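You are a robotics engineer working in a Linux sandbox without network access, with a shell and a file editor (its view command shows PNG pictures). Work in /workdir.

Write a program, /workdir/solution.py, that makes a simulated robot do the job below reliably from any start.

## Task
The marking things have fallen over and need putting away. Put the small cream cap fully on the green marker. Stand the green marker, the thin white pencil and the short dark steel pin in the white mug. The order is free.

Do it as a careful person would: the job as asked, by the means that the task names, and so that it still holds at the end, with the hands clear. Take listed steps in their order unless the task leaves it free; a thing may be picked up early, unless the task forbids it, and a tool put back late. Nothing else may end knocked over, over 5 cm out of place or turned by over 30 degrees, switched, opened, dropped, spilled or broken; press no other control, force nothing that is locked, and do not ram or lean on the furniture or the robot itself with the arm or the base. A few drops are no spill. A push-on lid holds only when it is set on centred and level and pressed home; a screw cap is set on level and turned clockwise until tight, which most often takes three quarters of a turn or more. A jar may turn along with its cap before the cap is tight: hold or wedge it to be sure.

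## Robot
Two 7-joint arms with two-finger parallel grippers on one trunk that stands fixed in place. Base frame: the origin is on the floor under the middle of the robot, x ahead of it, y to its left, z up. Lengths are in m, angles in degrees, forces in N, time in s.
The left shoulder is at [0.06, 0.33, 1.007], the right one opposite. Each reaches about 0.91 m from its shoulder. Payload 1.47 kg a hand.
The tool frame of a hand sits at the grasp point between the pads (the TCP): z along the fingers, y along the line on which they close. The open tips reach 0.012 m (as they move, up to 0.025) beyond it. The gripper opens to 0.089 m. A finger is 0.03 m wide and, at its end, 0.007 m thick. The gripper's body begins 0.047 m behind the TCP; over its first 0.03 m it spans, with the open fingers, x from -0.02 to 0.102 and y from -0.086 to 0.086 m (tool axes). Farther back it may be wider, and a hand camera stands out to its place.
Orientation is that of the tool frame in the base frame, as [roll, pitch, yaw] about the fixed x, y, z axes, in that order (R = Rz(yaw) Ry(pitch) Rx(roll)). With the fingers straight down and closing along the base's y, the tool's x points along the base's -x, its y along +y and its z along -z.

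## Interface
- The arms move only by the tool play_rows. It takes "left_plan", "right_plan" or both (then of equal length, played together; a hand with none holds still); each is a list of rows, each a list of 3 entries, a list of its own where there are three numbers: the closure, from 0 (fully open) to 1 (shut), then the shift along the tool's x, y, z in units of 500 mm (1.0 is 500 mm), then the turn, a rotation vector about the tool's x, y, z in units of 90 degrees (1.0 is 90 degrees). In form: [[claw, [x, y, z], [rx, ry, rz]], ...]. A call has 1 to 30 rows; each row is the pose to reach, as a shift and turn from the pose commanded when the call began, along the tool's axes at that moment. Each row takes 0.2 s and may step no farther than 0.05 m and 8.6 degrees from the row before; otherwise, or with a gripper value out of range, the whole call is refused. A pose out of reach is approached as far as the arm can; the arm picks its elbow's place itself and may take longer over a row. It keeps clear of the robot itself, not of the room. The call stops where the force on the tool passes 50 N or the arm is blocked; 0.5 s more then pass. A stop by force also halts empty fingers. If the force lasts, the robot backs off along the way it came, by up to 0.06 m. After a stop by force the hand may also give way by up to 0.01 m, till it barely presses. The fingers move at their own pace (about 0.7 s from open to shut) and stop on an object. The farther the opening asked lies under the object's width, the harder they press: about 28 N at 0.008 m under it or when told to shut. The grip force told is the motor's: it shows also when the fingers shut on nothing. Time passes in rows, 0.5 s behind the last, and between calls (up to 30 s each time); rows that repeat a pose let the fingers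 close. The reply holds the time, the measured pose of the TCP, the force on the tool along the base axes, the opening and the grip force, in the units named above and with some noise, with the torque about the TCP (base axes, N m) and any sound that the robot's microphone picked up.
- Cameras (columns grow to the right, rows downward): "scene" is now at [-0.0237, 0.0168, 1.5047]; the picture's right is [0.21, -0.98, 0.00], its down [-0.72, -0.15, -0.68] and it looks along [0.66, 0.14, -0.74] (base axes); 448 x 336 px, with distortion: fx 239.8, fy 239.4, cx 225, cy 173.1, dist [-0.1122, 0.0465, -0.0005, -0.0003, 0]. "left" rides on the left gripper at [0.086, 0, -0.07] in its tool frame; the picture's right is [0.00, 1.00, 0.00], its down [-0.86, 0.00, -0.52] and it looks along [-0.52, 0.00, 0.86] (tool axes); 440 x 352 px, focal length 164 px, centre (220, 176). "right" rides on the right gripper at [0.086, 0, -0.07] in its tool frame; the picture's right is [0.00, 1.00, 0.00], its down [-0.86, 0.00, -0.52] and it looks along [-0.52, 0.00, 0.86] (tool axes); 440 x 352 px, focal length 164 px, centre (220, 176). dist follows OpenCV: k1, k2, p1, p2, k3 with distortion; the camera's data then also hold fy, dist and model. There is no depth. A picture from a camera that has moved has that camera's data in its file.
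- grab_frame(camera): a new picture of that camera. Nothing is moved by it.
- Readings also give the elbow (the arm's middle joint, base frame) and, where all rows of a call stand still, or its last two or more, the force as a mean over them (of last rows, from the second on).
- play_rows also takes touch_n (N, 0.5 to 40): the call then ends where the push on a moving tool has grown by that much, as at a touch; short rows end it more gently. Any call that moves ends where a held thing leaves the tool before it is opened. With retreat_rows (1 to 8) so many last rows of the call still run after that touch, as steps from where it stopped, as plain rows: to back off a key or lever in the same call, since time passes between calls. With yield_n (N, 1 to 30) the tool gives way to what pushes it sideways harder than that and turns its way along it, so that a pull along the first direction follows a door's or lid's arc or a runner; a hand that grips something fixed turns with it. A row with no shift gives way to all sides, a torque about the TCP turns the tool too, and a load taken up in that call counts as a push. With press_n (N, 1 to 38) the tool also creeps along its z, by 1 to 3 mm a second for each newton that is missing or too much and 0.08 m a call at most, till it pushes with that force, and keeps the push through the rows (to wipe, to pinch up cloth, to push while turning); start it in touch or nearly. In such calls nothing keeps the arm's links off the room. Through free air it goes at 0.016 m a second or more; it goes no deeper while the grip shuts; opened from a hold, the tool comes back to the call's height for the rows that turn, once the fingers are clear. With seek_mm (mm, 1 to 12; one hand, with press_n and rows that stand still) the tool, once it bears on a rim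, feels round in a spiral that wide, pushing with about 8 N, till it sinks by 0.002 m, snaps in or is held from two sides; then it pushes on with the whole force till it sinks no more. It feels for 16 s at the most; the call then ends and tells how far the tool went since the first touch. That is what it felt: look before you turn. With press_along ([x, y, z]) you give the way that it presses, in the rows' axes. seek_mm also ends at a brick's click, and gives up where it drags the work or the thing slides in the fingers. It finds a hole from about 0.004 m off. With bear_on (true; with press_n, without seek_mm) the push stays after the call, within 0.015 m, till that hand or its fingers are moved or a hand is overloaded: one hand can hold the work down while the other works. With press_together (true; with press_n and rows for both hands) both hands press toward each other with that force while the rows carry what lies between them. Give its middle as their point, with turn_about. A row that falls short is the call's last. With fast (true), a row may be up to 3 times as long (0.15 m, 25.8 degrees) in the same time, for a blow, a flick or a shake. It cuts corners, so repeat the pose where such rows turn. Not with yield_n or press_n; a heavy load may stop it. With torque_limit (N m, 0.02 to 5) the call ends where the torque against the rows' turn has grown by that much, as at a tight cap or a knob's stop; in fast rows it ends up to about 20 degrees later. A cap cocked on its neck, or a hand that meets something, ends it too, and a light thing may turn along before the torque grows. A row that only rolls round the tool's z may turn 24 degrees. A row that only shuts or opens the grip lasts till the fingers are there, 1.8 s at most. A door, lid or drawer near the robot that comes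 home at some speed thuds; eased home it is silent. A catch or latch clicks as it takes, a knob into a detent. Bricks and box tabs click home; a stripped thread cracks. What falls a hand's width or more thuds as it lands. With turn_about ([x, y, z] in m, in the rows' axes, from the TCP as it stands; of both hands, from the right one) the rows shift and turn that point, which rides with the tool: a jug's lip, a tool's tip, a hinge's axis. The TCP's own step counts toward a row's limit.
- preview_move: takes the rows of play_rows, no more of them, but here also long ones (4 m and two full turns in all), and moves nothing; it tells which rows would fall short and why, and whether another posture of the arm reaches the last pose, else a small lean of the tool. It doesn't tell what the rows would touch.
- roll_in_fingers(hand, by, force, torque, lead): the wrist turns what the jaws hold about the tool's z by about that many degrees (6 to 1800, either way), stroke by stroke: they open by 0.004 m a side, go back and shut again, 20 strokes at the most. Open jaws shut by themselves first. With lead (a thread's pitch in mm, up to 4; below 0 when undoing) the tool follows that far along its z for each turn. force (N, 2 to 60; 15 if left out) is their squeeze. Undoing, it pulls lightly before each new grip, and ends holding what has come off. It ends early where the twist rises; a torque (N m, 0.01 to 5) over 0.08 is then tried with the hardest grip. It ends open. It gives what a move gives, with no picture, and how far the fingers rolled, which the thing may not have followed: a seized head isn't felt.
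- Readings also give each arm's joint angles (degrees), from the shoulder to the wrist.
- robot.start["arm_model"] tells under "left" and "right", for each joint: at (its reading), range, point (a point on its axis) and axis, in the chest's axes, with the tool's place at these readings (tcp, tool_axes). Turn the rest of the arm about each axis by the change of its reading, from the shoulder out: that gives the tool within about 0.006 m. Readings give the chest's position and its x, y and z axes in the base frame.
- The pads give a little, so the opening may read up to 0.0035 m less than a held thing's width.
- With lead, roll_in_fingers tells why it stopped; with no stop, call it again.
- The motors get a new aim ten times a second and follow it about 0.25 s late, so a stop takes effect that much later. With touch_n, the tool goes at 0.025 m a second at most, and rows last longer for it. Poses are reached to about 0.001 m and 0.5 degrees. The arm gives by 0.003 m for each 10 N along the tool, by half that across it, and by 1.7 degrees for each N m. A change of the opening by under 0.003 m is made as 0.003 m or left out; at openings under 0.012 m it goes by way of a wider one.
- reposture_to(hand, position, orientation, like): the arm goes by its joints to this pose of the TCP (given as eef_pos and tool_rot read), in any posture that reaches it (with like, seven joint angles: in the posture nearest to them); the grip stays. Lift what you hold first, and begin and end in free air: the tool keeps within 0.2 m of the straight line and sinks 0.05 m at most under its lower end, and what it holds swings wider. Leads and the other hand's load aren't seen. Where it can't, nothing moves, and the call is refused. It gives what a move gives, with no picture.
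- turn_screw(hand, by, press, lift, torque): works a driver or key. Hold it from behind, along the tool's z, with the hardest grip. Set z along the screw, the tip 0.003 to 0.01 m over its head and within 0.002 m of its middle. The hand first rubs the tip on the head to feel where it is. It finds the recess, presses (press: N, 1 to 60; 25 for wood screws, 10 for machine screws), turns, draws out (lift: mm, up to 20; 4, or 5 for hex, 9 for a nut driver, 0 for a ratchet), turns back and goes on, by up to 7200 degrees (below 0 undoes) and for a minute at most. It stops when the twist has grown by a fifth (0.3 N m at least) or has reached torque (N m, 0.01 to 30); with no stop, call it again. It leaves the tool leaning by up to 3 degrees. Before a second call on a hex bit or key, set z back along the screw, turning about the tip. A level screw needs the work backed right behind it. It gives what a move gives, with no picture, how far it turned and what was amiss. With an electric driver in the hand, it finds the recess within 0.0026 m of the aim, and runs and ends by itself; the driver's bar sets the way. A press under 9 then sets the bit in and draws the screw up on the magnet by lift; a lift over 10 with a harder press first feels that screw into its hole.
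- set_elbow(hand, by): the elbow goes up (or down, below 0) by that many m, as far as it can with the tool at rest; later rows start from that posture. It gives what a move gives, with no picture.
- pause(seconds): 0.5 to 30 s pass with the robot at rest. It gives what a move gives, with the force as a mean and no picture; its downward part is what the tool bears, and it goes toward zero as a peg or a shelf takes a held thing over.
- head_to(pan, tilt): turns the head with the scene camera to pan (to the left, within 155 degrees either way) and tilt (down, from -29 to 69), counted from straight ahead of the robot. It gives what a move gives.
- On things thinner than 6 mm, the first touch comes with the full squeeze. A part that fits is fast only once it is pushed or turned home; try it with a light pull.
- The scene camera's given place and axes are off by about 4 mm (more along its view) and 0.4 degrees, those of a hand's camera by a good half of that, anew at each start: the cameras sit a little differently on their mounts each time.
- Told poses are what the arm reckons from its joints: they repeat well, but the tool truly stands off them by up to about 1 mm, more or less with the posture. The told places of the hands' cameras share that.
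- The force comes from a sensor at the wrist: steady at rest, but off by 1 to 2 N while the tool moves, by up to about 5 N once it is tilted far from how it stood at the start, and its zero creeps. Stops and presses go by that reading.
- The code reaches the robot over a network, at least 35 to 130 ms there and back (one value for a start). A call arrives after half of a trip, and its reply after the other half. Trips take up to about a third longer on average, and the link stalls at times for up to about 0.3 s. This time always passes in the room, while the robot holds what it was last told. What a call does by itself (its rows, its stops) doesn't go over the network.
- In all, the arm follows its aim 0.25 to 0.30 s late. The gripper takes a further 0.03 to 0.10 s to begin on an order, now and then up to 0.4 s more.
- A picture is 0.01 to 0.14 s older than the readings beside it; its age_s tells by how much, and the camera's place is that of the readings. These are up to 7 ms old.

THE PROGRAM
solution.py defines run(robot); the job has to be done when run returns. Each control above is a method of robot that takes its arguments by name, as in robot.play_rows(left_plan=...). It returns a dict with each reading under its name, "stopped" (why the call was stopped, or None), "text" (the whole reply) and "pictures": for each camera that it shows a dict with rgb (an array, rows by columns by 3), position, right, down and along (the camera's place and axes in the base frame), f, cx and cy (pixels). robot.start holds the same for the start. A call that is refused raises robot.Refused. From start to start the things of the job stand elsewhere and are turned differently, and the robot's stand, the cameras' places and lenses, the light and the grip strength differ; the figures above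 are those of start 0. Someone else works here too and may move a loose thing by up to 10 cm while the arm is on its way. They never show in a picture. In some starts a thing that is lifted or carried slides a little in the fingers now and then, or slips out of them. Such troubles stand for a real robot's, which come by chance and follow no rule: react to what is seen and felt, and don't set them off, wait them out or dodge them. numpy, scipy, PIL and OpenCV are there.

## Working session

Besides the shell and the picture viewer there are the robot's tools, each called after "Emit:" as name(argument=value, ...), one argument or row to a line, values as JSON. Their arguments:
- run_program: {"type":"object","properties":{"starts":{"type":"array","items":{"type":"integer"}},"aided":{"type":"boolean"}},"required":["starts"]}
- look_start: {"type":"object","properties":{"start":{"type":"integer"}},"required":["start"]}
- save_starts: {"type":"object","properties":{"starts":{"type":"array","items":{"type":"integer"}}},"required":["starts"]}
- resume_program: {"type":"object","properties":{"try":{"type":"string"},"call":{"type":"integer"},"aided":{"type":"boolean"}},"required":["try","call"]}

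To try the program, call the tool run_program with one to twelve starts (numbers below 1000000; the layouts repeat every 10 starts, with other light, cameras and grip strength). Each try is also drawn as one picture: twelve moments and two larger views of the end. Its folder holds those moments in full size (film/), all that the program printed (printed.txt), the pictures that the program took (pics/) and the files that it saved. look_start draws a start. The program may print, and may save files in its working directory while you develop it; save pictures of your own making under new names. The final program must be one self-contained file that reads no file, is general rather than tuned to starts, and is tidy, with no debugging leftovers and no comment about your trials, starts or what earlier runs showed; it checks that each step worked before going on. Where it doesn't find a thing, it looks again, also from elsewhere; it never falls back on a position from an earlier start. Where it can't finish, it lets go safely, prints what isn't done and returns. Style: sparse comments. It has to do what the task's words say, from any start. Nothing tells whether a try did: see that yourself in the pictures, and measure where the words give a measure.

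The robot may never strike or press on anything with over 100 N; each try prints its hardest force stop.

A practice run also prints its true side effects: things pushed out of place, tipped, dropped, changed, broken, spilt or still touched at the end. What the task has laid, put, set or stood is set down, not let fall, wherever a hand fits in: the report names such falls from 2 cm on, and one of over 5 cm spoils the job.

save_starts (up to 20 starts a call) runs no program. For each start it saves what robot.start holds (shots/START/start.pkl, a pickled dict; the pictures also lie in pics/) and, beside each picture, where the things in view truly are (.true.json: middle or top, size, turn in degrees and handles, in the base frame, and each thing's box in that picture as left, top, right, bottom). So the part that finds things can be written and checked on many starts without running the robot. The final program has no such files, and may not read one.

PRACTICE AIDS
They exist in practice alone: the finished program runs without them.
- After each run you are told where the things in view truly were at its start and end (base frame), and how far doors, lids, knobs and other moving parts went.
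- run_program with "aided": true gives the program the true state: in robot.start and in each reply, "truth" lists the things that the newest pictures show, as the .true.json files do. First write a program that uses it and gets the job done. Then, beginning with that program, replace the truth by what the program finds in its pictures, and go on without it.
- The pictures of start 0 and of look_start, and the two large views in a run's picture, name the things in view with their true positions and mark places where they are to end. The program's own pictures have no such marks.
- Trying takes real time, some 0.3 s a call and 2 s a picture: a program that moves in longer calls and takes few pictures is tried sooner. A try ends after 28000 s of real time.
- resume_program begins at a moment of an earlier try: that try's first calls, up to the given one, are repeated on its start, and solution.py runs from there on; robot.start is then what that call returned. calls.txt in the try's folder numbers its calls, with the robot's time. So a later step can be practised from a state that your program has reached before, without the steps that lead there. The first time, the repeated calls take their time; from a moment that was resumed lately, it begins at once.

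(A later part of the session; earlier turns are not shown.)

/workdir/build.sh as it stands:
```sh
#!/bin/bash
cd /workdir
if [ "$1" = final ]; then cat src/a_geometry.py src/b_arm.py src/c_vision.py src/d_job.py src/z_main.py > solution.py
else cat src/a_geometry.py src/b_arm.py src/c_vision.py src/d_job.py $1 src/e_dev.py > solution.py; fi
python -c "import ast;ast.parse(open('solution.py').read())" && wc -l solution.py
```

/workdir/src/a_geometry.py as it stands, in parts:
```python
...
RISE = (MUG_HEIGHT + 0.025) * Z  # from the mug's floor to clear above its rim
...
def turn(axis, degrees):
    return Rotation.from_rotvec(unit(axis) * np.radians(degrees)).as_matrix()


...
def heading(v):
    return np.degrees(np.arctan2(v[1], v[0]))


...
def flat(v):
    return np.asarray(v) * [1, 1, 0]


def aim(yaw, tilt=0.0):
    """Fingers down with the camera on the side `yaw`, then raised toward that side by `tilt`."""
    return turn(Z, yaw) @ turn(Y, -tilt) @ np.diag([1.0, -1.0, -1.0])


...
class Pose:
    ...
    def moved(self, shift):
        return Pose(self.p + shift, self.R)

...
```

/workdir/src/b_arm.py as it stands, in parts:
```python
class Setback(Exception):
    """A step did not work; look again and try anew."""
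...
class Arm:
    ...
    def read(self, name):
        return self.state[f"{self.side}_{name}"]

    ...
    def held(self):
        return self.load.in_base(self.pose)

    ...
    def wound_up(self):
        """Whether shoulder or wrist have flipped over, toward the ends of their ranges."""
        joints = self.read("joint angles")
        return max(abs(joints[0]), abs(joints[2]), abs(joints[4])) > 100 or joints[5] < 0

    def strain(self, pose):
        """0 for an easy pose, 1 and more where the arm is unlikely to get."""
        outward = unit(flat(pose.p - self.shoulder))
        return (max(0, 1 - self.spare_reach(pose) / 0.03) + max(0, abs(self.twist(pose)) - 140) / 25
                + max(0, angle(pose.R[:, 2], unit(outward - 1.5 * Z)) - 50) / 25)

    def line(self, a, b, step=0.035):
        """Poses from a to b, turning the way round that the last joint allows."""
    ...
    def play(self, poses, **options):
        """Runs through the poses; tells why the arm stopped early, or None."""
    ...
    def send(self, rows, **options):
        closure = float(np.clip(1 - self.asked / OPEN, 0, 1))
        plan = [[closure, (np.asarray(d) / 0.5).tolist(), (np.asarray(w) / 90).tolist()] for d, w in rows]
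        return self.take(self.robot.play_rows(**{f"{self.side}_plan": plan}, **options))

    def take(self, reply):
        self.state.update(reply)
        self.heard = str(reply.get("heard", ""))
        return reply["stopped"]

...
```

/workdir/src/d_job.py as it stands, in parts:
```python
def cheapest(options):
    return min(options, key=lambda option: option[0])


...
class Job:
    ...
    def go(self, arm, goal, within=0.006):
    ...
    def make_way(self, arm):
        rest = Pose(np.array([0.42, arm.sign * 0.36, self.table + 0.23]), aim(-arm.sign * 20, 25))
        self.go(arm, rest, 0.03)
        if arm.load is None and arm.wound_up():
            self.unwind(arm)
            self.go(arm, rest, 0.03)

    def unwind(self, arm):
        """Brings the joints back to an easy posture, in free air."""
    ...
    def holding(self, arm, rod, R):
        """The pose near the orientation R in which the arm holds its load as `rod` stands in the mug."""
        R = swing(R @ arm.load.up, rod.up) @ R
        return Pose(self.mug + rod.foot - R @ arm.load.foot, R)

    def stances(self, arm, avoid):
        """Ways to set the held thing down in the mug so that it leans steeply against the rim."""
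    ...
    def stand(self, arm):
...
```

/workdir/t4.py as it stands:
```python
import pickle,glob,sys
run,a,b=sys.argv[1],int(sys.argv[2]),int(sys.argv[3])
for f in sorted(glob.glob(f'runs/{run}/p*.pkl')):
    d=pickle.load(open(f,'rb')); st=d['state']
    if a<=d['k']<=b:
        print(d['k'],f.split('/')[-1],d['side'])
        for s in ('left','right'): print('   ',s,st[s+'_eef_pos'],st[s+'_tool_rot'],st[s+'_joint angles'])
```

```bash
cd /workdir && sed -n '/^\[15[0-9]\]/,/^\[19[0-9]\]/p' runs/014_start21/log.txt | grep -v -E "find_mug|REFUSED" | cut -c1-200 | head -32; python t4.py 014_start21 160 175; sed -n '/^\[9[0-9]\]/,/^\[10[5-9]\]/p' runs/014_start28/log.txt | cut -c1-150; python t4.py 014_start28 91 98 | grep -v right; ls runs/014_start21/ck*
```

```text
[152] find_in_mug stand pencil n=2 0.68 lean 9 true 9
[152] done stand 
[152] done choose_grasp capped marker left capped marker interim False cost 0.42 yaw 0
[155] find_lying find capped marker n=1 0.82 err [-1.2  1.9 -0.1] tilt 89 hd -1/0
[155] done choose_grasp capped marker left capped marker interim False cost 0.42 yaw -1
[159] fit_lying confirm capped marker 0.72 err [-2.7  2.2 -0.1] tilt 89 hd -1/0
[161] done lower -1.3
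[163] fit_lying confirm capped marker 0.77 err [-1.2  2.3 -0.4] tilt 89 hd -1/0
[165] in hand timber marker left [-57.2   1.4  18.3] model None tilt 89 exp 90 op 0.0144
[165] done grasp 
[165] done pick 
[166] in hand timber marker left [-55.5   3.6  20. ] model None tilt 6 exp 6 op 0.0144
[170] fit_newcomer stand capped marker 0.96 dfoot [-8.   0.  -3.7] dang 1.5
[172] fit_newcomer stand capped marker 0.93 dfoot [-1.4 -0.   2.5] dang 1.0
[175] MOVED water mug [0.735, -0.042, 0.91] -> [0.733, -0.044, 0.91] yaw -142.0 -141.0 tilt 0 0 lower g
[175] MOVED mechanical pencil [0.771, -0.011, 0.946] -> [0.768, -0.012, 0.946] yaw -87.0 -86.0 tilt 9 9 lower g
[175] done lower None
[177] in hand timber marker left [-54.3   5.2  14.8] model None tilt 5 exp 5 op 0.0144
[179] in hand timber marker left [-55.3   3.   17.5] model None tilt 6 exp 6 op 0.0144
[179] done unwind 
[180] [[41.7, 67.5, 23.2, 31.3, 65.8, -71.2, -77.1], [48.5, 22.3, -51.0, 107.5, 90.8, 60.2, -110.0]] [[0.7046, 0.0045, 1.1189], [0.6782, -0.1483, 1.0097]]
[180] SETBACK stand the left hand did not get there (out of reach)
[184] done unwind 
[185] [[8.0, 57.9, 81.2, 65.6, 103.8, -94.7, -175.0], [14.0, -43.3, -18.2, 137.8, -3.9, 60.8, -21.1]] [[0.5176, 0.034, 0.9968], [0.4201, -0.3595, 1.1009]]
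[185] SETBACK put_down the left hand did not get there (out of reach)
[188] done unwind 
[189] [[0.4, 47.3, 82.6, 73.4, 114.5, -94.6, -175.5], [14.0, -43.3, -18.2, 137.8, -4.0, 60.8, -21.2]] [[0.4822, 0.0621, 1.0519], [0.42, -0.3597, 1.101]]
[189] SETBACK put_down the left hand did not get there (out of reach)
163 p042_confirm.pkl left
    left [0.6021, 0.1544, 0.8952] [180.0, -0.1, -0.4] [24.1, 22.9, -7.1, 99.2, 3.2, 58.1, 15.5]
    right [0.4198, -0.3597, 1.0996] [179.9, -24.9, 20.2] [12.3, -43.1, -17.2, 138.1, -2.6, 60.4, -22.2]
168 p043_stand.pkl right
    left [0.6363, -0.044, 1.1079] [-121.2, -84.1, -115.9] [11.8, 12.4, 16.0, 108.1, 126.6, 37.5, -143.8]
    right [0.6783, -0.148, 1.0097] [-179.9, -60.1, 60.0] [48.5, 22.4, -51.1, 107.4, 90.8, 60.2, -110.0]
170 p044_stand.pkl right
    left [0.7188, -0.0471, 1.1084] [-117.0, -83.9, -120.9] [12.3, 27.0, 13.9, 88.9, 115.9, 36.6, -135.8]
    right [0.6782, -0.1483, 1.0097] [-179.9, -60.2, 59.9] [48.5, 22.3, -51.1, 107.5, 90.8, 60.2, -110.0]
172 p045_stand.pkl right
    left [0.7185, -0.0457, 1.1167] [-97.5, -84.6, -140.3] [11.7, 26.7, 14.1, 89.2, 118.1, 38.1, -137.5]
    right [0.6782, -0.1483, 1.0097] [-179.9, -60.2, 59.9] [48.5, 22.3, -51.1, 107.5, 90.8, 60.2, -110.0]
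[91] find_mug locate_mug n=1 0.84 [-0.2  2.1] table 0.8706
[91] fit_newcomer stand pin 1.00 dfoot [-1.1  0.  -0.1] dang 0.0
[95] done lower None
[98] find_mug locate_mug n=1 0.86 [-0.4  2.1] table 0.8706
[98] fit_newcomer stand pin 0.97 dfoot [ 0.6 -0.  -1.3] dang 0.8
[101] done lower 0.0
[102] MOVED water mug [0.684, -0.114, 0.91] -> [0.688, -0.117, 0.91] yaw 117.0 114.0 tilt 0 0 stand g
[102] MOVED steel pin [0.709, -0.136, 0.921] -> [0.715, -0.141, 0.921] yaw -103.0 -103.0 tilt 14 18 stand g
[107] find_mug locate_mug n=2 0.69 [-0.4  1.5] table 0.8706
91 p022_stand.pkl left
    left [0.6443, 0.0002, 1.0114] [-179.5, -60.1, -70.4] [27.1, 18.8, -8.1, 103.2, 81.2, 44.2, -106.6]
98 p023_stand.pkl left
    left [0.6442, 0.0001, 1.0113] [-179.6, -60.1, -70.3] [27.1, 18.8, -8.1, 103.2, 81.2, 44.3, -106.6]
runs/014_start21/ck000_survey.txt
runs/014_start21/ck018_cap_marker.txt
runs/014_start21/ck018_pick.txt
runs/014_start21/ck029_pick.txt
runs/014_start21/ck069_put_down.txt
runs/014_start21/ck074_pick.txt
runs/014_start21/ck082_survey.txt
runs/014_start21/ck099_pick.txt
runs/014_start21/ck110_stand.txt
runs/014_start21/ck125_pick.txt
runs/014_start21/ck137_stand.txt
runs/014_start21/ck152_pick.txt
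runs/014_start21/ck165_stand.txt
runs/014_start21/ck181_put_down.txt
runs/014_start21/ck185_put_down.txt
runs/014_start21/ck189_put_down.txt
runs/014_start21/ck193_put_down.txt
runs/014_start21/ck197_put_down.txt
runs/014_start21/ck201_put_down.txt
runs/014_start21/ck205_put_down.txt
runs/014_start21/ck209_put_down.txt
runs/014_start21/ck213_put_down.txt
runs/014_start21/ck217_put_down.txt
runs/014_start21/ck221_put_down.txt
runs/014_start21/ck225_put_down.txt
runs/014_start21/ck229_put_down.txt
runs/014_start21/ck233_put_down.txt
runs/014_start21/ck237_put_down.txt
runs/014_start21/ck241_put_down.txt
runs/014_start21/ck245_put_down.txt
runs/014_start21/ck249_put_down.txt
```

View /workdir/runs/014_start21/film.png

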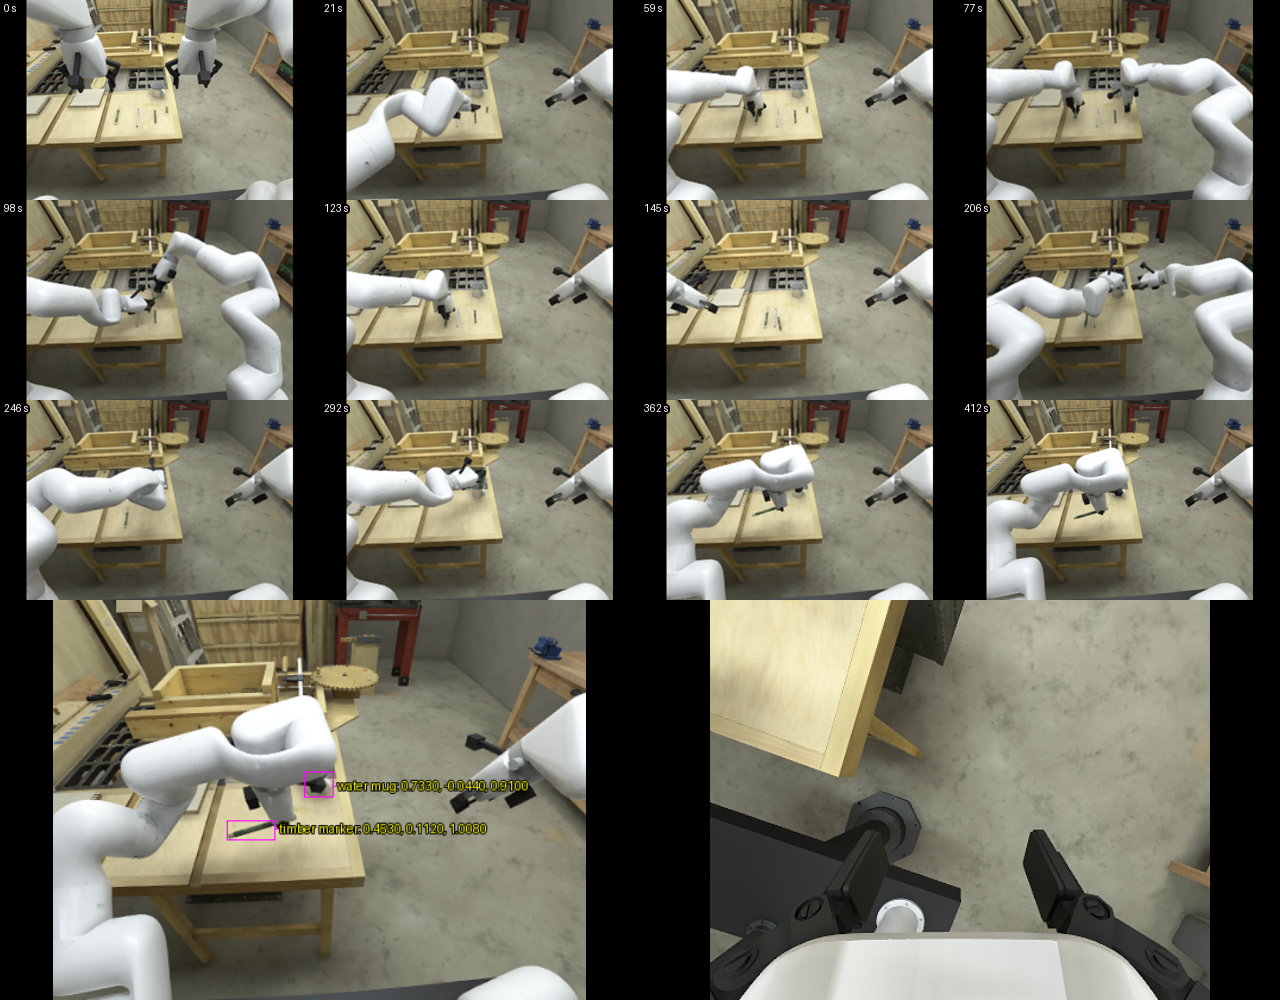

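```bash
cd /workdir && cat > res.sh <<'EOF'
#!/bin/bash
# res.sh RUN CKFILE extra.py
(echo -n "CK = "; cat runs/$1/$2; echo; cat $3) > /tmp/extra.py; ./build.sh /tmp/extra.py
EOF
chmod +x res.sh; cat > /tmp/x2.py <<'EOF'
def FAULT(job, spy):
    arm = job.left; start = arm.pose
    _, rod, pose = cheapest(job.stances(arm, []))
    ahead = heading(job.mug - arm.shoulder); print('best swerve', heading(pose.R[:, 2]) - ahead, 'lean side', heading(rod.up) - ahead)
    for swerve in (-60, -45, -30, -15, 0, 15, 30, 45):
        p = job.holding(arm, rod, aim(ahead + swerve, 90))
        way = [start, p.moved(RISE - 0.085 * X), p.moved(RISE), p]
        poses = [q for a, b in zip(way, way[1:]) for q in arm.line(a, b)]
        poses = poses[::-1][::max(1, int(np.ceil(len(poses) / 30)))][::-1]
        plan = [[1.0, (start.R.T @ (q.p - start.p) / 0.5).tolist(), (Rotation.from_matrix(start.R.T @ q.R).as_rotvec(degrees=True) / 90).tolist()] for q in poses]
        rep = spy._r.preview_move(left_plan=plan)
        print(swerve, len(plan), [k for k in rep if k not in job.state], rep['text'][:420])
    return True
EOF
./res.sh 014_start21 ck165_stand.txt /tmp/x2.py
```

```text
1423 solution.py
```

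Emit:
resume_program(
  try="014_start21",
  call=165,
  aided=true,
)

```text
start 21: the program ran to its end; ended at 288 s after 8 calls; force stops 0; side effects: marker/cap is still touched; picture: runs/015_start21/film.png
truly, at the start (base frame, m): timber marker middle [0.571, 0.209, 0.876], turned -90.0 degrees; water mug middle [0.734, -0.041, 0.91], turned -142.0 degrees; mechanical pencil middle [0.543, 0.089, 0.874], turned -90.0 degrees; steel pin middle [0.548, -0.01, 0.875], turned -90.0 degrees; marker cap middle [0.58, -0.081, 0.897], turned -90.0 degrees
truly, at the end (base frame, m): timber marker middle [0.545, 0.154, 0.907], turned -91.0 degrees; water mug middle [0.735, -0.042, 0.91], turned -142.0 degrees; mechanical pencil middle [0.771, -0.011, 0.946], turned -87.0 degrees; steel pin middle [0.766, -0.049, 0.921], turned -71.0 degrees; marker cap middle [0.61, 0.152, 0.907], turned -91.0 degrees; pale end board middle [0.733, 0.435, 0.879], turned -128.0 degrees
best swerve -29.884686254284407 lean side -92.33621393535796
-60 29 ['every row is in reach'] every row is in reach
-45 28 ['every row is in reach'] every row is in reach
-30 27 ['every row is in reach'] every row is in reach
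-15 27 ['every row is in reach'] every row is in reach
0 26 ['every row is in reach'] every row is in reach
15 25 ['every row is in reach'] every row is in reach
30 25 ['every row is in reach'] every row is in reach
45 24 ['every row is in reach'] every row is in reach
```

```bash
cd /workdir && cat > /tmp/x2.py <<'EOF'
def FAULT(job, spy):
    arm = job.left; job.table = 0.87; job.home = np.array([0.5, 0, 0]); job.make_way(job.left); job.make_way(job.right)
    mug = np.array([0.747, -0.03, 0.87]); ahead = heading(mug - arm.shoulder)
    J = lambda: np.round(arm.read('joint angles')).astype(int).tolist()
    for swerve, roll, elbow in [(-60, 6, 0), (-45, 6, 0), (-30, 6, 0), (-30, -6, 0), (-15, 0, 0), (0, 0, 0), (15, 0, 0), (30, 0, 0), (45, 0, 0), (-30, 6, -0.1)]:
        job.unwind(arm); job.make_way(arm)
        job.go(arm, Pose(np.array([0.6, 0.155, 0.925]), aim(0)))
        p = Pose(mug + 0.13 * Z, aim(ahead + swerve, 90) @ turn(Z, roll))
        try:
            job.go(arm, p.moved(RISE - 0.085 * X), 0.02)
            if elbow: arm.take(spy.set_elbow(hand='left', by=elbow))
            job.go(arm, p.moved(RISE)); top = J(); t = job.state['time_s']
            arm.play(arm.line(arm.pose, p, 0.005), touch_n=4)
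            print(swerve, roll, elbow, top, J(), 'miss', round(1000 * np.linalg.norm(arm.pose.p - p.p)), 'elbow', np.round(arm.read('elbow'), 2), round(job.state['time_s'] - t, 1), job.state['text'][:80].replace('\n', ' ') if np.linalg.norm(arm.pose.p - p.p) > 0.003 else '')
            arm.play(arm.line(arm.pose, p.moved(RISE)))
        except Setback as e: print(swerve, e, J())
    return True
EOF
./build.sh /tmp/x2.py
```

```text
1426 solution.py
```

Emit:
run_program(
  starts=[29],
  aided=true,
)

```text
start 29: the program ran to its end; ended at 261 s after 83 calls; force stops 0; side effects: none; picture: runs/016_start29/film.png
truly, at the start (base frame, m): timber marker middle [0.521, 0.109, 0.876], turned -90.0 degrees; water mug middle [0.641, -0.198, 0.91], turned -14.0 degrees; mechanical pencil middle [0.493, -0.011, 0.874], turned -90.0 degrees; steel pin middle [0.497, -0.11, 0.875], turned -90.0 degrees; marker cap middle [0.53, -0.181, 0.897], turned -90.0 degrees
truly, at the end (base frame, m): timber marker middle [0.521, 0.109, 0.876], turned -90.0 degrees; water mug middle [0.641, -0.198, 0.91], turned -14.0 degrees; mechanical pencil middle [0.493, -0.011, 0.874], turned -90.0 degrees; steel pin middle [0.497, -0.11, 0.875], turned -90.0 degrees; marker cap middle [0.53, -0.181, 0.897], turned -90.0 degrees; pale end board middle [0.683, 0.335, 0.879], turned -128.0 degrees
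-60 6 0 [-4, 56, 33, 54, 69, 65, -111] [-5, 63, 34, 57, 70, 65, -121] miss 1 elbow [0.34 0.32 1.1 ] 4.8 
-45 6 0 [-3, 41, 29, 75, 89, 50, -124] [-4, 50, 30, 77, 92, 51, -136] miss 1 elbow [0.32 0.32 1.16] 5.0 
-30 6 0 [2, 33, 26, 84, 112, 36, -139] [1, 42, 25, 87, 119, 42, -153] miss 1 elbow [0.29 0.3  1.19] 5.0 
-30 -6 0 [2, 33, 25, 84, 113, 37, -127] [2, 41, 24, 87, 119, 42, -140] miss 1 elbow [0.29 0.3  1.2 ] 5.0 
-15 0 0 [9, 30, 20, 85, 142, 26, -156] [9, 37, 19, 91, 149, 37, -166] miss 0 elbow [0.27 0.28 1.21] 5.1 
0 0 0 [28, 39, 0, 94, 0, -43, 0] [27, 51, 0, 92, 0, -53, 0] miss 1 elbow [0.29 0.21 1.15] 4.8 
15 0 0 [38, 28, -11, 86, -142, 27, 151] [37, 36, -7, 92, -150, 40, 161] miss 1 elbow [0.23 0.21 1.22] 5.0 
30 0 0 [40, 31, -6, 85, -118, 43, 130] [42, 39, -8, 88, -125, 49, 143] miss 0 elbow [0.23 0.18 1.2 ] 4.9 
45 0 0 [46, 39, -9, 75, -100, 58, 118] [47, 46, -9, 78, -104, 60, 129] miss 1 elbow [0.23 0.15 1.17] 5.0 
-30 6 -0.1 [69, 62, -80, 91, 154, 75, -106] [65, 64, -68, 93, 158, 77, -118] miss 1 elbow [0.22 0.1  1.12] 4.8
```

```bash
cd /workdir && cat > /tmp/verb.py <<'EOF'
def verbose(arm):
    take = arm.take
    def t(reply):
        r = take(reply)
        print(sys._getframe(2).f_code.co_name, sys._getframe(3).f_code.co_name, reply['time_s'], arm.read('eef_pos'), np.round(arm.read('joint angles')).astype(int).tolist(), arm.read('wrist_force'), reply['text'].split('time_s')[0][:150].strip())
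        return r
    arm.take = t
EOF
cat /tmp/verb.py - > /tmp/x2.py <<'EOF'
def FAULT(job, spy):
    verbose(job.left)
    try: job.stand(job.left)
    except Setback as e: print(e)
    return True
EOF
./res.sh 014_start21 ck165_stand.txt /tmp/x2.py
```

```text
1422 solution.py
```

Emit:
resume_program(
  try="014_start21",
  call=165,
  aided=true,
)

```text
start 21: the program ran to its end; ended at 316 s after 16 calls; force stops 0; side effects: none; picture: runs/017_start21/film.png
truly, at the start (base frame, m): timber marker middle [0.571, 0.209, 0.876], turned -90.0 degrees; water mug middle [0.734, -0.041, 0.91], turned -142.0 degrees; mechanical pencil middle [0.543, 0.089, 0.874], turned -90.0 degrees; steel pin middle [0.548, -0.01, 0.875], turned -90.0 degrees; marker cap middle [0.58, -0.081, 0.897], turned -90.0 degrees
truly, at the end (base frame, m): timber marker middle [0.73, -0.062, 0.945], turned -138.0 degrees; water mug middle [0.733, -0.044, 0.91], turned -142.0 degrees; mechanical pencil middle [0.768, -0.012, 0.946], turned -87.0 degrees; steel pin middle [0.764, -0.05, 0.921], turned -72.0 degrees; marker cap middle [0.725, -0.069, 1.01], turned -149.0 degrees; pale end board middle [0.733, 0.435, 0.879], turned -128.0 degrees
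play go 292.2 [0.6365, -0.044, 1.1082] [12, 12, 16, 108, 127, 38, -144] [0.6, 1.3, 1.3] 
play go 296.7 [0.7193, -0.0467, 1.1083] [12, 27, 14, 89, 116, 36, -136] [0.3, 1.0, 1.2] 
play go 298.0 [0.7192, -0.0467, 1.117] [12, 27, 14, 89, 117, 37, -136] [0.8, 0.9, 1.1] 
play settle 299.1 [0.7204, -0.0479, 1.1168] [13, 27, 14, 88, 114, 35, -133] [0.6, 1.2, 1.6] 
play lower 303.8 [0.7195, -0.048, 1.02] [12, 34, 14, 92, 123, 42, -147] [0.7, 1.3, 1.3] 
slide lower 308.8 [0.7197, -0.0483, 1.0016] [12, 35, 13, 92, 124, 43, -149] [1.2, 0.8, 2.7] 
grip stand 310.2 [0.7197, -0.0483, 1.0017] [12, 35, 13, 92, 124, 43, -149] [0.7, 0.7, 1.6] 
slide stand 312.1 [0.6999, -0.0181, 1.0028] [9, 30, 13, 100, 124, 47, -150] [0.8, 0.9, 1.6] 
slide stand 313.7 [0.6647, 0.0387, 1.0469] [4, 17, 12, 113, 120, 51, -145] [0.7, 1.2, 1.3] 
grip stand 315.4 [0.6647, 0.0387, 1.0469] [4, 17, 12, 113, 120, 51, -145] [0.8, 1.2, 1.2] 
the mug is not where it was
```

```bash
cd /workdir && cat > /tmp/x2.py <<'EOF'
def FAULT(job, spy):
    arm = job.left; job.table = 0.87; job.home = np.array([0.5, 0, 0]); job.make_way(job.left); job.make_way(job.right)
    J = lambda: np.round(arm.read('joint angles')).astype(int).tolist()
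    for mug in ([0.60, -0.04, 0.87], [0.60, 0.18, 0.87], [0.72, 0.1, 0.87]):
      ahead = heading(mug - arm.shoulder); print(mug, round(np.linalg.norm(flat(mug - arm.shoulder)), 2))
      for swerve in (-65, -50, -35, -20, 20, 35, 50):
        job.make_way(arm)
        job.go(arm, Pose(np.array([0.54, 0.06, 0.94]), aim(0)))
        p = Pose(mug + 0.11 * Z, aim(ahead + swerve, 85))
        try:
            job.go(arm, p.moved(RISE - 0.085 * X), 0.02); w = J()
            job.go(arm, p.moved(RISE)); t = job.state['time_s']
            arm.play(arm.line(arm.pose, p, 0.015))
            print(swerve, w[4:], J(), 'miss', round(1000 * np.linalg.norm(arm.pose.p - p.p)), 'strain', round(max(arm.strain(p), arm.strain(p.moved(RISE))), 2))
            arm.play(arm.line(arm.pose, p.moved(RISE)))
        except Setback as e: print(swerve, e, J())
    return True
EOF
./build.sh /tmp/x2.py
```

```text
1426 solution.py
```

Emit:
run_program(
  starts=[29],
  aided=true,
)

```text
start 29: the program ran to its end; ended at 401 s after 139 calls; force stops 0; side effects: none; picture: runs/018_start29/film.png
truly, at the start (base frame, m): timber marker middle [0.521, 0.109, 0.876], turned -90.0 degrees; water mug middle [0.641, -0.198, 0.91], turned -14.0 degrees; mechanical pencil middle [0.493, -0.011, 0.874], turned -90.0 degrees; steel pin middle [0.497, -0.11, 0.875], turned -90.0 degrees; marker cap middle [0.53, -0.181, 0.897], turned -90.0 degrees
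truly, at the end (base frame, m): timber marker middle [0.521, 0.109, 0.876], turned -90.0 degrees; water mug middle [0.641, -0.198, 0.91], turned -14.0 degrees; mechanical pencil middle [0.493, -0.011, 0.874], turned -90.0 degrees; steel pin middle [0.497, -0.11, 0.875], turned -90.0 degrees; marker cap middle [0.53, -0.181, 0.897], turned -90.0 degrees; pale end board middle [0.683, 0.335, 0.879], turned -128.0 degrees; throat plate middle [0.97, 0.306, 0.863], turned -90.0 degrees
[0.6, -0.04, 0.87] 0.65
-65 [86, 78, -124] [0, 39, 18, 92, 80, 76, -129] miss 0 strain 0.89
-50 [-26, 8, -54] [-43, 92, 92, 112, -27, 18, -65] miss 45 strain 0.59
-35 [120, 51, -135] [8, 22, 14, 116, 118, 55, -146] miss 1 strain 0.33
-20 [-14, -44, -27] [-28, 60, 64, 125, -27, -43, -38] miss 0 strain 0.15
20 [-127, 42, 141] [20, 18, 23, 122, -144, 53, 151] miss 1 strain 0.15
35 [-107, 60, 130] [74, 24, -30, 115, -115, 50, 148] miss 1 strain 0.33
50 [-114, 104, 120] [175, -65, -102, 111, -146, 112, 113] miss 1 strain 0.59
[0.6, 0.18, 0.87] 0.56
-65 [84, 89, -128] [-8, 24, -3, 113, 87, 88, -137] miss 1 strain 0.89
-50 [99, 81, -128] [-38, 17, 34, 126, 96, 67, -143] miss 0 strain 0.59
-35 [118, 74, -124] [-50, 11, 50, 135, 116, 57, -151] miss 1 strain 0.33
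-20 [139, 66, -111] [-87, -36, 90, 145, 150, 73, -132] miss 0 strain 0.15
20 [49, -49, -1] [-96, -45, 122, 143, 35, -55, 25] miss 1 strain 0.15
35 [-98, 43, 134] [-16, 10, 49, 136, -122, 70, 145] miss 2 strain 0.33
50 [-93, 82, 128] [55, 15, -18, 126, -98, 71, 142] miss 1 strain 0.59
[0.72, 0.1, 0.87] 0.7
-65 [-27, 39, -62] [138, -94, -77, 82, -24, 48, -71] miss 83 strain 0.89
-50 [105, 75, -125] [29, 40, -34, 97, 116, 83, -128] miss 1 strain 0.59
-35 [116, 50, -134] [-4, 29, 13, 105, 117, 52, -143] miss 0 strain 0.33
-20 [-22, -39, -23] [-37, 63, 61, 114, -29, -39, -34] miss 1 strain 0.15
20 [-131, 41, 141] [18, 24, 8, 111, -143, 48, 152] miss 1 strain 0.15
35 [-108, 53, 132] [66, 36, -44, 104, -109, 39, 149] miss 1 strain 0.33
50 [-113, 95, 120] [172, -53, -119, 99, -133, 98, 120] miss 1 strain 0.59
```

```bash
cd /workdir && ls runs/014_start24/ck*stand* runs/014_start25/ck*stand*; cat /tmp/verb.py - > /tmp/x2.py <<'EOF'
def FAULT(job, spy):
    arm = job.left if job.left.load else job.right
    verbose(arm)
    grip = arm.grip
    def g(o):
        t = spy.T['mechanical pencil']; print(t, 'side', arm.pose.R.T @ flat(arm.held.up).round(3), 'op', arm.read('opening'), 'foot', arm.held.foot.round(4))
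        arm.asked = o; arm.load = None
        arm.send([(np.zeros(3), np.zeros(3))]); print(spy.T['mechanical pencil'], arm.read('opening'))
        raise Setback('end')
    arm.grip = g
    try: job.stand(arm)
    except Setback as e: print(e)
    return True
EOF
./res.sh 014_start24 $(cd runs/014_start24; ls ck*stand* | sed -n 2p) /tmp/x2.py
```

```text
runs/014_start24/ck085_stand.txt
runs/014_start24/ck139_stand.txt
runs/014_start24/ck166_stand.txt
runs/014_start25/ck118_stand.txt
runs/014_start25/ck146_stand.txt
runs/014_start25/ck173_stand.txt
1430 solution.py
```

```bash
cd /workdir && wc -l src/* && cat build.sh res.sh lg.sh && cat src/a_geometry.py src/b_arm.py
```

```text
  157 src/a_geometry.py
  144 src/b_arm.py
  365 src/c_vision.py
  632 src/d_job.py
  111 src/e_dev.py
    4 src/z_main.py
 1413 total
#!/bin/bash
cd /workdir
if [ "$1" = final ]; then cat src/a_geometry.py src/b_arm.py src/c_vision.py src/d_job.py src/z_main.py > solution.py
else cat src/a_geometry.py src/b_arm.py src/c_vision.py src/d_job.py $1 src/e_dev.py > solution.py; fi
python -c "import ast;ast.parse(open('solution.py').read())" && wc -l solution.py
#!/bin/bash
# res.sh RUN CKFILE extra.py
(echo -n "CK = "; cat runs/$1/$2; echo; cat $3) > /tmp/extra.py; ./build.sh /tmp/extra.py
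#!/bin/bash
for r in runs/$1_start*; do echo "== $r"; grep -E "MOVED|SETBACK|END|REFUSED|thud|force|interim True" $r/log.txt | grep -v -E "MOVED steel pin.*tilt (1[0-9]|16[0-9]) (1[0-9]|2[0-2]|16[0-9]|15[89]) stand" | sed 's/mechanical //; s/timber //; s/; the commanded.*//' | cut -c1-150 | awk '!seen[substr($0,index($0,"]"))]++' | head -${2:-14}; grep -A12 Traceback $r/printed.txt | tail -6; done
"""Caps the green marker and stands it, the pencil and the steel pin in the mug."""
from collections import Counter, defaultdict
from dataclasses import dataclass
from functools import lru_cache, partial
from itertools import product

import cv2
import numpy as np
from scipy import ndimage
from scipy.spatial.transform import Rotation

X, Y, Z = np.eye(3)

OPEN = 0.089
TIP = 0.0248  # how far the nearly shut fingertips reach beyond the TCP
CAMERA = np.array([0.086, 0, -0.07])
CAMERA_AXES = np.array([[0, 1, 0], [-0.8558, 0, -0.5173], [-0.5173, 0, 0.8558]])
LENGTH = {"pin": 0.095, "pencil": 0.146, "marker": 0.141, "capped marker": 0.164, "cap": 0.055}
RADIUS = {"pin": 0.005, "pencil": 0.0037, "marker": 0.0065, "capped marker": 0.007, "cap": 0.007}
JAWS = {kind: 2 * radius + (0.02 if kind == "cap" else 0.014) for kind, radius in RADIUS.items()}
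SEAT = 0.032  # how far the cap goes over the marker's tip
LEAN = {"pin": 15, "pencil": 6, "capped marker": 6}  # steep enough not to slide in the mug
HOLDS = {"pin": [0.091], "pencil": [0.12, 0.11], "capped marker": [0.13, 0.122], "marker": [0.068, 0.06], "cap": [0.04]}
MUG_HEIGHT, MUG_FLOOR, MUG_INNER, MUG_OUTER, MUG_HANDLE = 0.080, 0.004, 0.038, 0.043, 0.076
GAP = 0.014  # between tip and cap while they are lined up
RISE = (MUG_HEIGHT + 0.025) * Z  # from the mug's floor to clear above its rim
# Where the hands look the table over from, as (x, y to their own side, tilt); later sets if something is missing.
VIEWS = [[(0.44, 0.19, 35), (0.44, 0.05, 35), (0.5, 0.11, 50)], [(0.38, 0.12, 15), (0.56, 0.06, 40)],
         [(0.42, 0.3, 25), (0.56, 0.26, 45)]]
MUG_MATCH, STOOD_MATCH = 0.34, 0.25
PATIENCE = 8


def unit(v):
    return np.asarray(v, float) / np.linalg.norm(v)


def turn(axis, degrees):
    return Rotation.from_rotvec(unit(axis) * np.radians(degrees)).as_matrix()


def swing(a, b):
    """The smallest rotation that takes direction a to b."""
    axis = np.cross(a, b)
    if np.linalg.norm(axis) < 1e-9:
        return np.eye(3) if a @ b > 0 else turn(np.cross(a, [0.3, 0.5, 0.8]), 180)
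    return turn(axis, angle(a, b))


def angle(a, b):
    return np.degrees(np.arctan2(np.linalg.norm(np.cross(a, b)), np.dot(a, b)))


def heading(v):
    return np.degrees(np.arctan2(v[1], v[0]))


def toward(degrees):
    return np.array([np.cos(np.radians(degrees)), np.sin(np.radians(degrees)), 0.0])


def flat(v):
    return np.asarray(v) * [1, 1, 0]


def aim(yaw, tilt=0.0):
    """Fingers down with the camera on the side `yaw`, then raised toward that side by `tilt`."""
    return turn(Z, yaw) @ turn(Y, -tilt) @ np.diag([1.0, -1.0, -1.0])


@dataclass
class Pose:
    p: np.ndarray
    R: np.ndarray

    def moved(self, shift):
        return Pose(self.p + shift, self.R)

    def to_base(self, points):
        return points @ self.R.T + self.p


@dataclass
class Rod:
    """A thin thing. Its foot is the pencil's point, the marker's butt or the cap's mouth."""
    kind: str
    foot: np.ndarray
    up: np.ndarray

    def at(self, s):
        return self.foot + np.multiply.outer(s, self.up)

    @property
    def top(self):
        return self.at(LENGTH[self.kind])

    @property
    def middle(self):
        return self.at(LENGTH[self.kind] / 2)

    @property
    def upright(self):
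        return abs(self.up[2]) > 0.7

    def points(self):
        return self.at(np.linspace(0, LENGTH[self.kind], 16))

    def flipped(self):
        return Rod(self.kind, self.top, -self.up)

    def in_tool(self, pose):
        return Rod(self.kind, pose.R.T @ (self.foot - pose.p), pose.R.T @ self.up)

    def in_base(self, pose):
        return Rod(self.kind, pose.to_base(self.foot), pose.R @ self.up)

    def distance(self, points):
        return segment_distance(points, self.foot, self.top) - RADIUS[self.kind]


def segment_distance(points, a, b):
    t = np.clip((points - a) @ (b - a) / ((b - a) @ (b - a)), 0, 1)
    return np.linalg.norm(points - a - t[..., None] * (b - a), axis=-1)


def ring_distance(points, centre, inner, outer, height):
    """Distance to a tube that stands at `centre`."""
    d = points - centre
    r = np.hypot(d[..., 0], d[..., 1])
    side, above = np.maximum(r - outer, inner - r), d[..., 2] - height
    return np.hypot(np.maximum(side, 0), np.maximum(above, 0)) + np.minimum(np.maximum(side, above), 0)


def hand_boxes(opening):
    """The hand as boxes in its tool frame: (x from, x to, y from, y to, z from, z to)."""
    w = opening / 2
    tip = TIP if opening < 0.06 else 0.015
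    boxes = [(-0.022, 0.022, -0.045, 0.045, -0.075, -0.047), (-0.038, 0.038, -0.052, 0.052, -0.2, -0.075),
             (0.03, 0.103, -0.016, 0.016, -0.1, -0.052)]
    for s in (-1, 1):
        boxes += [(-0.016, 0.016, s * w, s * (w + 0.008), tip - 0.025, tip),
                  (-0.016, 0.016, s * w, s * (w + 0.017), tip - 0.05, tip - 0.025),
                  (-0.02, 0.02, s * w / 2, s * (0.05 + 0.8 * w), -0.09, tip - 0.05)]
    return boxes


@lru_cache(maxsize=64)
def hand_points(opening):
    points = []
    for box in hand_boxes(opening):
        spans = [np.linspace(a, b, 2 + int(abs(b - a) / 0.022)) for a, b in zip(box[::2], box[1::2])]
        points += product(*spans)
    # The offset wrist joint may hang out to any side.
    points += [0.12 * toward(a) - 0.25 * Z for a in range(0, 360, 30)]
    return np.array(points)


class Setback(Exception):
    """A step did not work; look again and try anew."""


class NotFound(Setback):
    pass


class Arm:
    def __init__(self, robot, state, side):
        self.robot, self.state, self.side = robot, state, side
        self.sign = 1 if side == "left" else -1
        self.shoulder = np.add(state["chest position"], robot.start["arm_model"][side]["point"][0])
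        self.asked = self.read("opening")
        self.load = None
        self.heard = ""
        self.shifts = []

    def read(self, name):
        return self.state[f"{self.side}_{name}"]

    @property
    def pose(self):
        R = Rotation.from_euler("xyz", self.read("tool_rot"), degrees=True).as_matrix()
        return Pose(np.array(self.read("eef_pos")), R)

    @property
    def held(self):
        return self.load.in_base(self.pose)

    def outline(self):
        points = hand_points(self.read("opening"))
        return points if self.load is None else np.vstack([points, self.load.points()])

    def picture(self, reply):
        data, opening = reply["pictures"][self.side], self.read("opening")
        if opening > 0.085 and len(self.shifts) < 3:
            self.shifts.append(camera_shift(Picture(data, self.pose, opening), opening))
        return Picture(data, self.pose, opening, np.median(self.shifts or [np.zeros(3)], axis=0))

    def look(self):
        return self.picture(self.robot.grab_frame(camera=self.side))

    def distance(self, points, pose=None):
        """From this arm as it stands, or as it would with the hand at `pose`."""
        elbow = np.array(self.read("elbow")) if pose is None else self.shoulder + [0.15, 0, 0.25]
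        pose = pose or self.pose
        wrist = pose.to_base(-0.25 * Z)
        parts = [(pose.p, pose.to_base(-0.06 * Z), 0.03), (pose.to_base(-0.08 * Z), wrist, 0.06),
                 (pose.to_base(-0.08 * Z), pose.to_base(CAMERA), 0.025), (wrist, elbow, 0.09),
                 (pose.to_base(-0.05 * Z + 0.05 * Y), pose.to_base(-0.05 * Z - 0.05 * Y), 0.03)]
        if self.load is not None:
            parts.append((pose.to_base(self.load.foot), pose.to_base(self.load.top), 0.008))
        return np.min([segment_distance(points, a, b) - r for a, b, r in parts], axis=0)

    def spare_reach(self, pose):
        z = pose.R[:, 2]
        d = pose.p - 0.247 * z - self.shoulder
        return 0.64 - np.hypot(d @ z, np.linalg.norm(np.cross(d, z)) - 0.076)

    def untwisted(self, p, z):
        """The orientation with the fingers along z and the last joint near the middle of its range."""
        R = aim(heading(p - self.shoulder), 45)
        return swing(R[:, 2], z) @ R

    def twist(self, pose):
        return heading(self.untwisted(pose.p, pose.R[:, 2]).T @ pose.R[:, 0])

    def wound_up(self):
        """Whether shoulder or wrist have flipped over, toward the ends of their ranges."""
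        joints = self.read("joint angles")
        return max(abs(joints[0]), abs(joints[2]), abs(joints[4])) > 100 or joints[5] < 0

    def strain(self, pose):
        """0 for an easy pose, 1 and more where the arm is unlikely to get."""
        outward = unit(flat(pose.p - self.shoulder))
        return (max(0, 1 - self.spare_reach(pose) / 0.03) + max(0, abs(self.twist(pose)) - 140) / 25
                + max(0, angle(pose.R[:, 2], unit(outward - 1.5 * Z)) - 50) / 25)

    def line(self, a, b, step=0.035):
        """Poses from a to b, turning the way round that the last joint allows."""
        ta, tb = self.twist(a), self.twist(b)
        za, zb = a.R[:, 2], b.R[:, 2]
        tilt = Rotation.from_matrix(swing(za, zb)).as_rotvec()
        sweep = angle(za, zb) + abs(tb - ta + heading(a.p - self.shoulder) - heading(b.p - self.shoulder))
        n = int(np.ceil(max(np.linalg.norm(b.p - a.p) / step, sweep / 6.5, 1)))
        poses = []
        for t in np.linspace(0, 1, n + 1)[1:]:
            p = a.p + t * (b.p - a.p)
            z = Rotation.from_rotvec(t * tilt).apply(za)
            poses.append(Pose(p, self.untwisted(p, z) @ turn(Z, ta + t * (tb - ta))))
        return poses

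    def play(self, poses, **options):
        """Runs through the poses; tells why the arm stopped early, or None."""
        start = self.pose
        rows, last = [], start
        for pose in poses:
            step = Rotation.from_matrix(last.R.T @ pose.R).as_rotvec()
            n = int(np.ceil(max(np.degrees(np.linalg.norm(step)) / 8, np.linalg.norm(pose.p - last.p) / 0.045, 1)))
            rows += [Pose(last.p + (pose.p - last.p) * k / n, last.R @ Rotation.from_rotvec(step * k / n).as_matrix())
                     for k in range(1, n + 1)]
            last = pose
        turns = [Rotation.from_matrix(start.R.T @ r.R).as_rotvec(degrees=True) for r in rows[:30]]
        count = next((k for k, w in enumerate(turns) if np.linalg.norm(w) > 165), len(turns))
        stopped = self.send([(start.R.T @ (r.p - start.p), w) for r, w in zip(rows[:count], turns)], **options)
        if stopped or count == len(rows) or np.linalg.norm(self.pose.p - rows[count - 1].p) > 0.02:
            return stopped
        return self.play(rows[count:], **options)

    def send(self, rows, **options):
        closure = float(np.clip(1 - self.asked / OPEN, 0, 1))
        plan = [[closure, (np.asarray(d) / 0.5).tolist(), (np.asarray(w) / 90).tolist()] for d, w in rows]
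        return self.take(self.robot.play_rows(**{f"{self.side}_plan": plan}, **options))

    def take(self, reply):
        self.state.update(reply)
        self.heard = str(reply.get("heard", ""))
        return reply["stopped"]

    def slide(self, shift, step=0.02, **options):
        """A straight move from the commanded pose."""
        d = self.pose.R.T @ shift
        n = int(np.clip(np.ceil(np.linalg.norm(d) / step), 1, 30))
        return self.send([(d * k / n, np.zeros(3)) for k in range(1, n + 1)], **options)

    def settle(self, goal):
        for _ in range(2):
            pose = self.pose
            if np.linalg.norm(goal.p - pose.p) > 0.0008 or np.abs(goal.R - pose.R).max() > 0.01:
                self.play([goal])

    def grip(self, opening):
        if opening == self.asked:
            return
        self.asked = opening
        if opening > 0:
            self.load = None
        self.send([(np.zeros(3), np.zeros(3))] * 3)

    def holds(self, kind):
        return abs(self.read("opening") - 2 * RADIUS[kind]) < 0.0035
```

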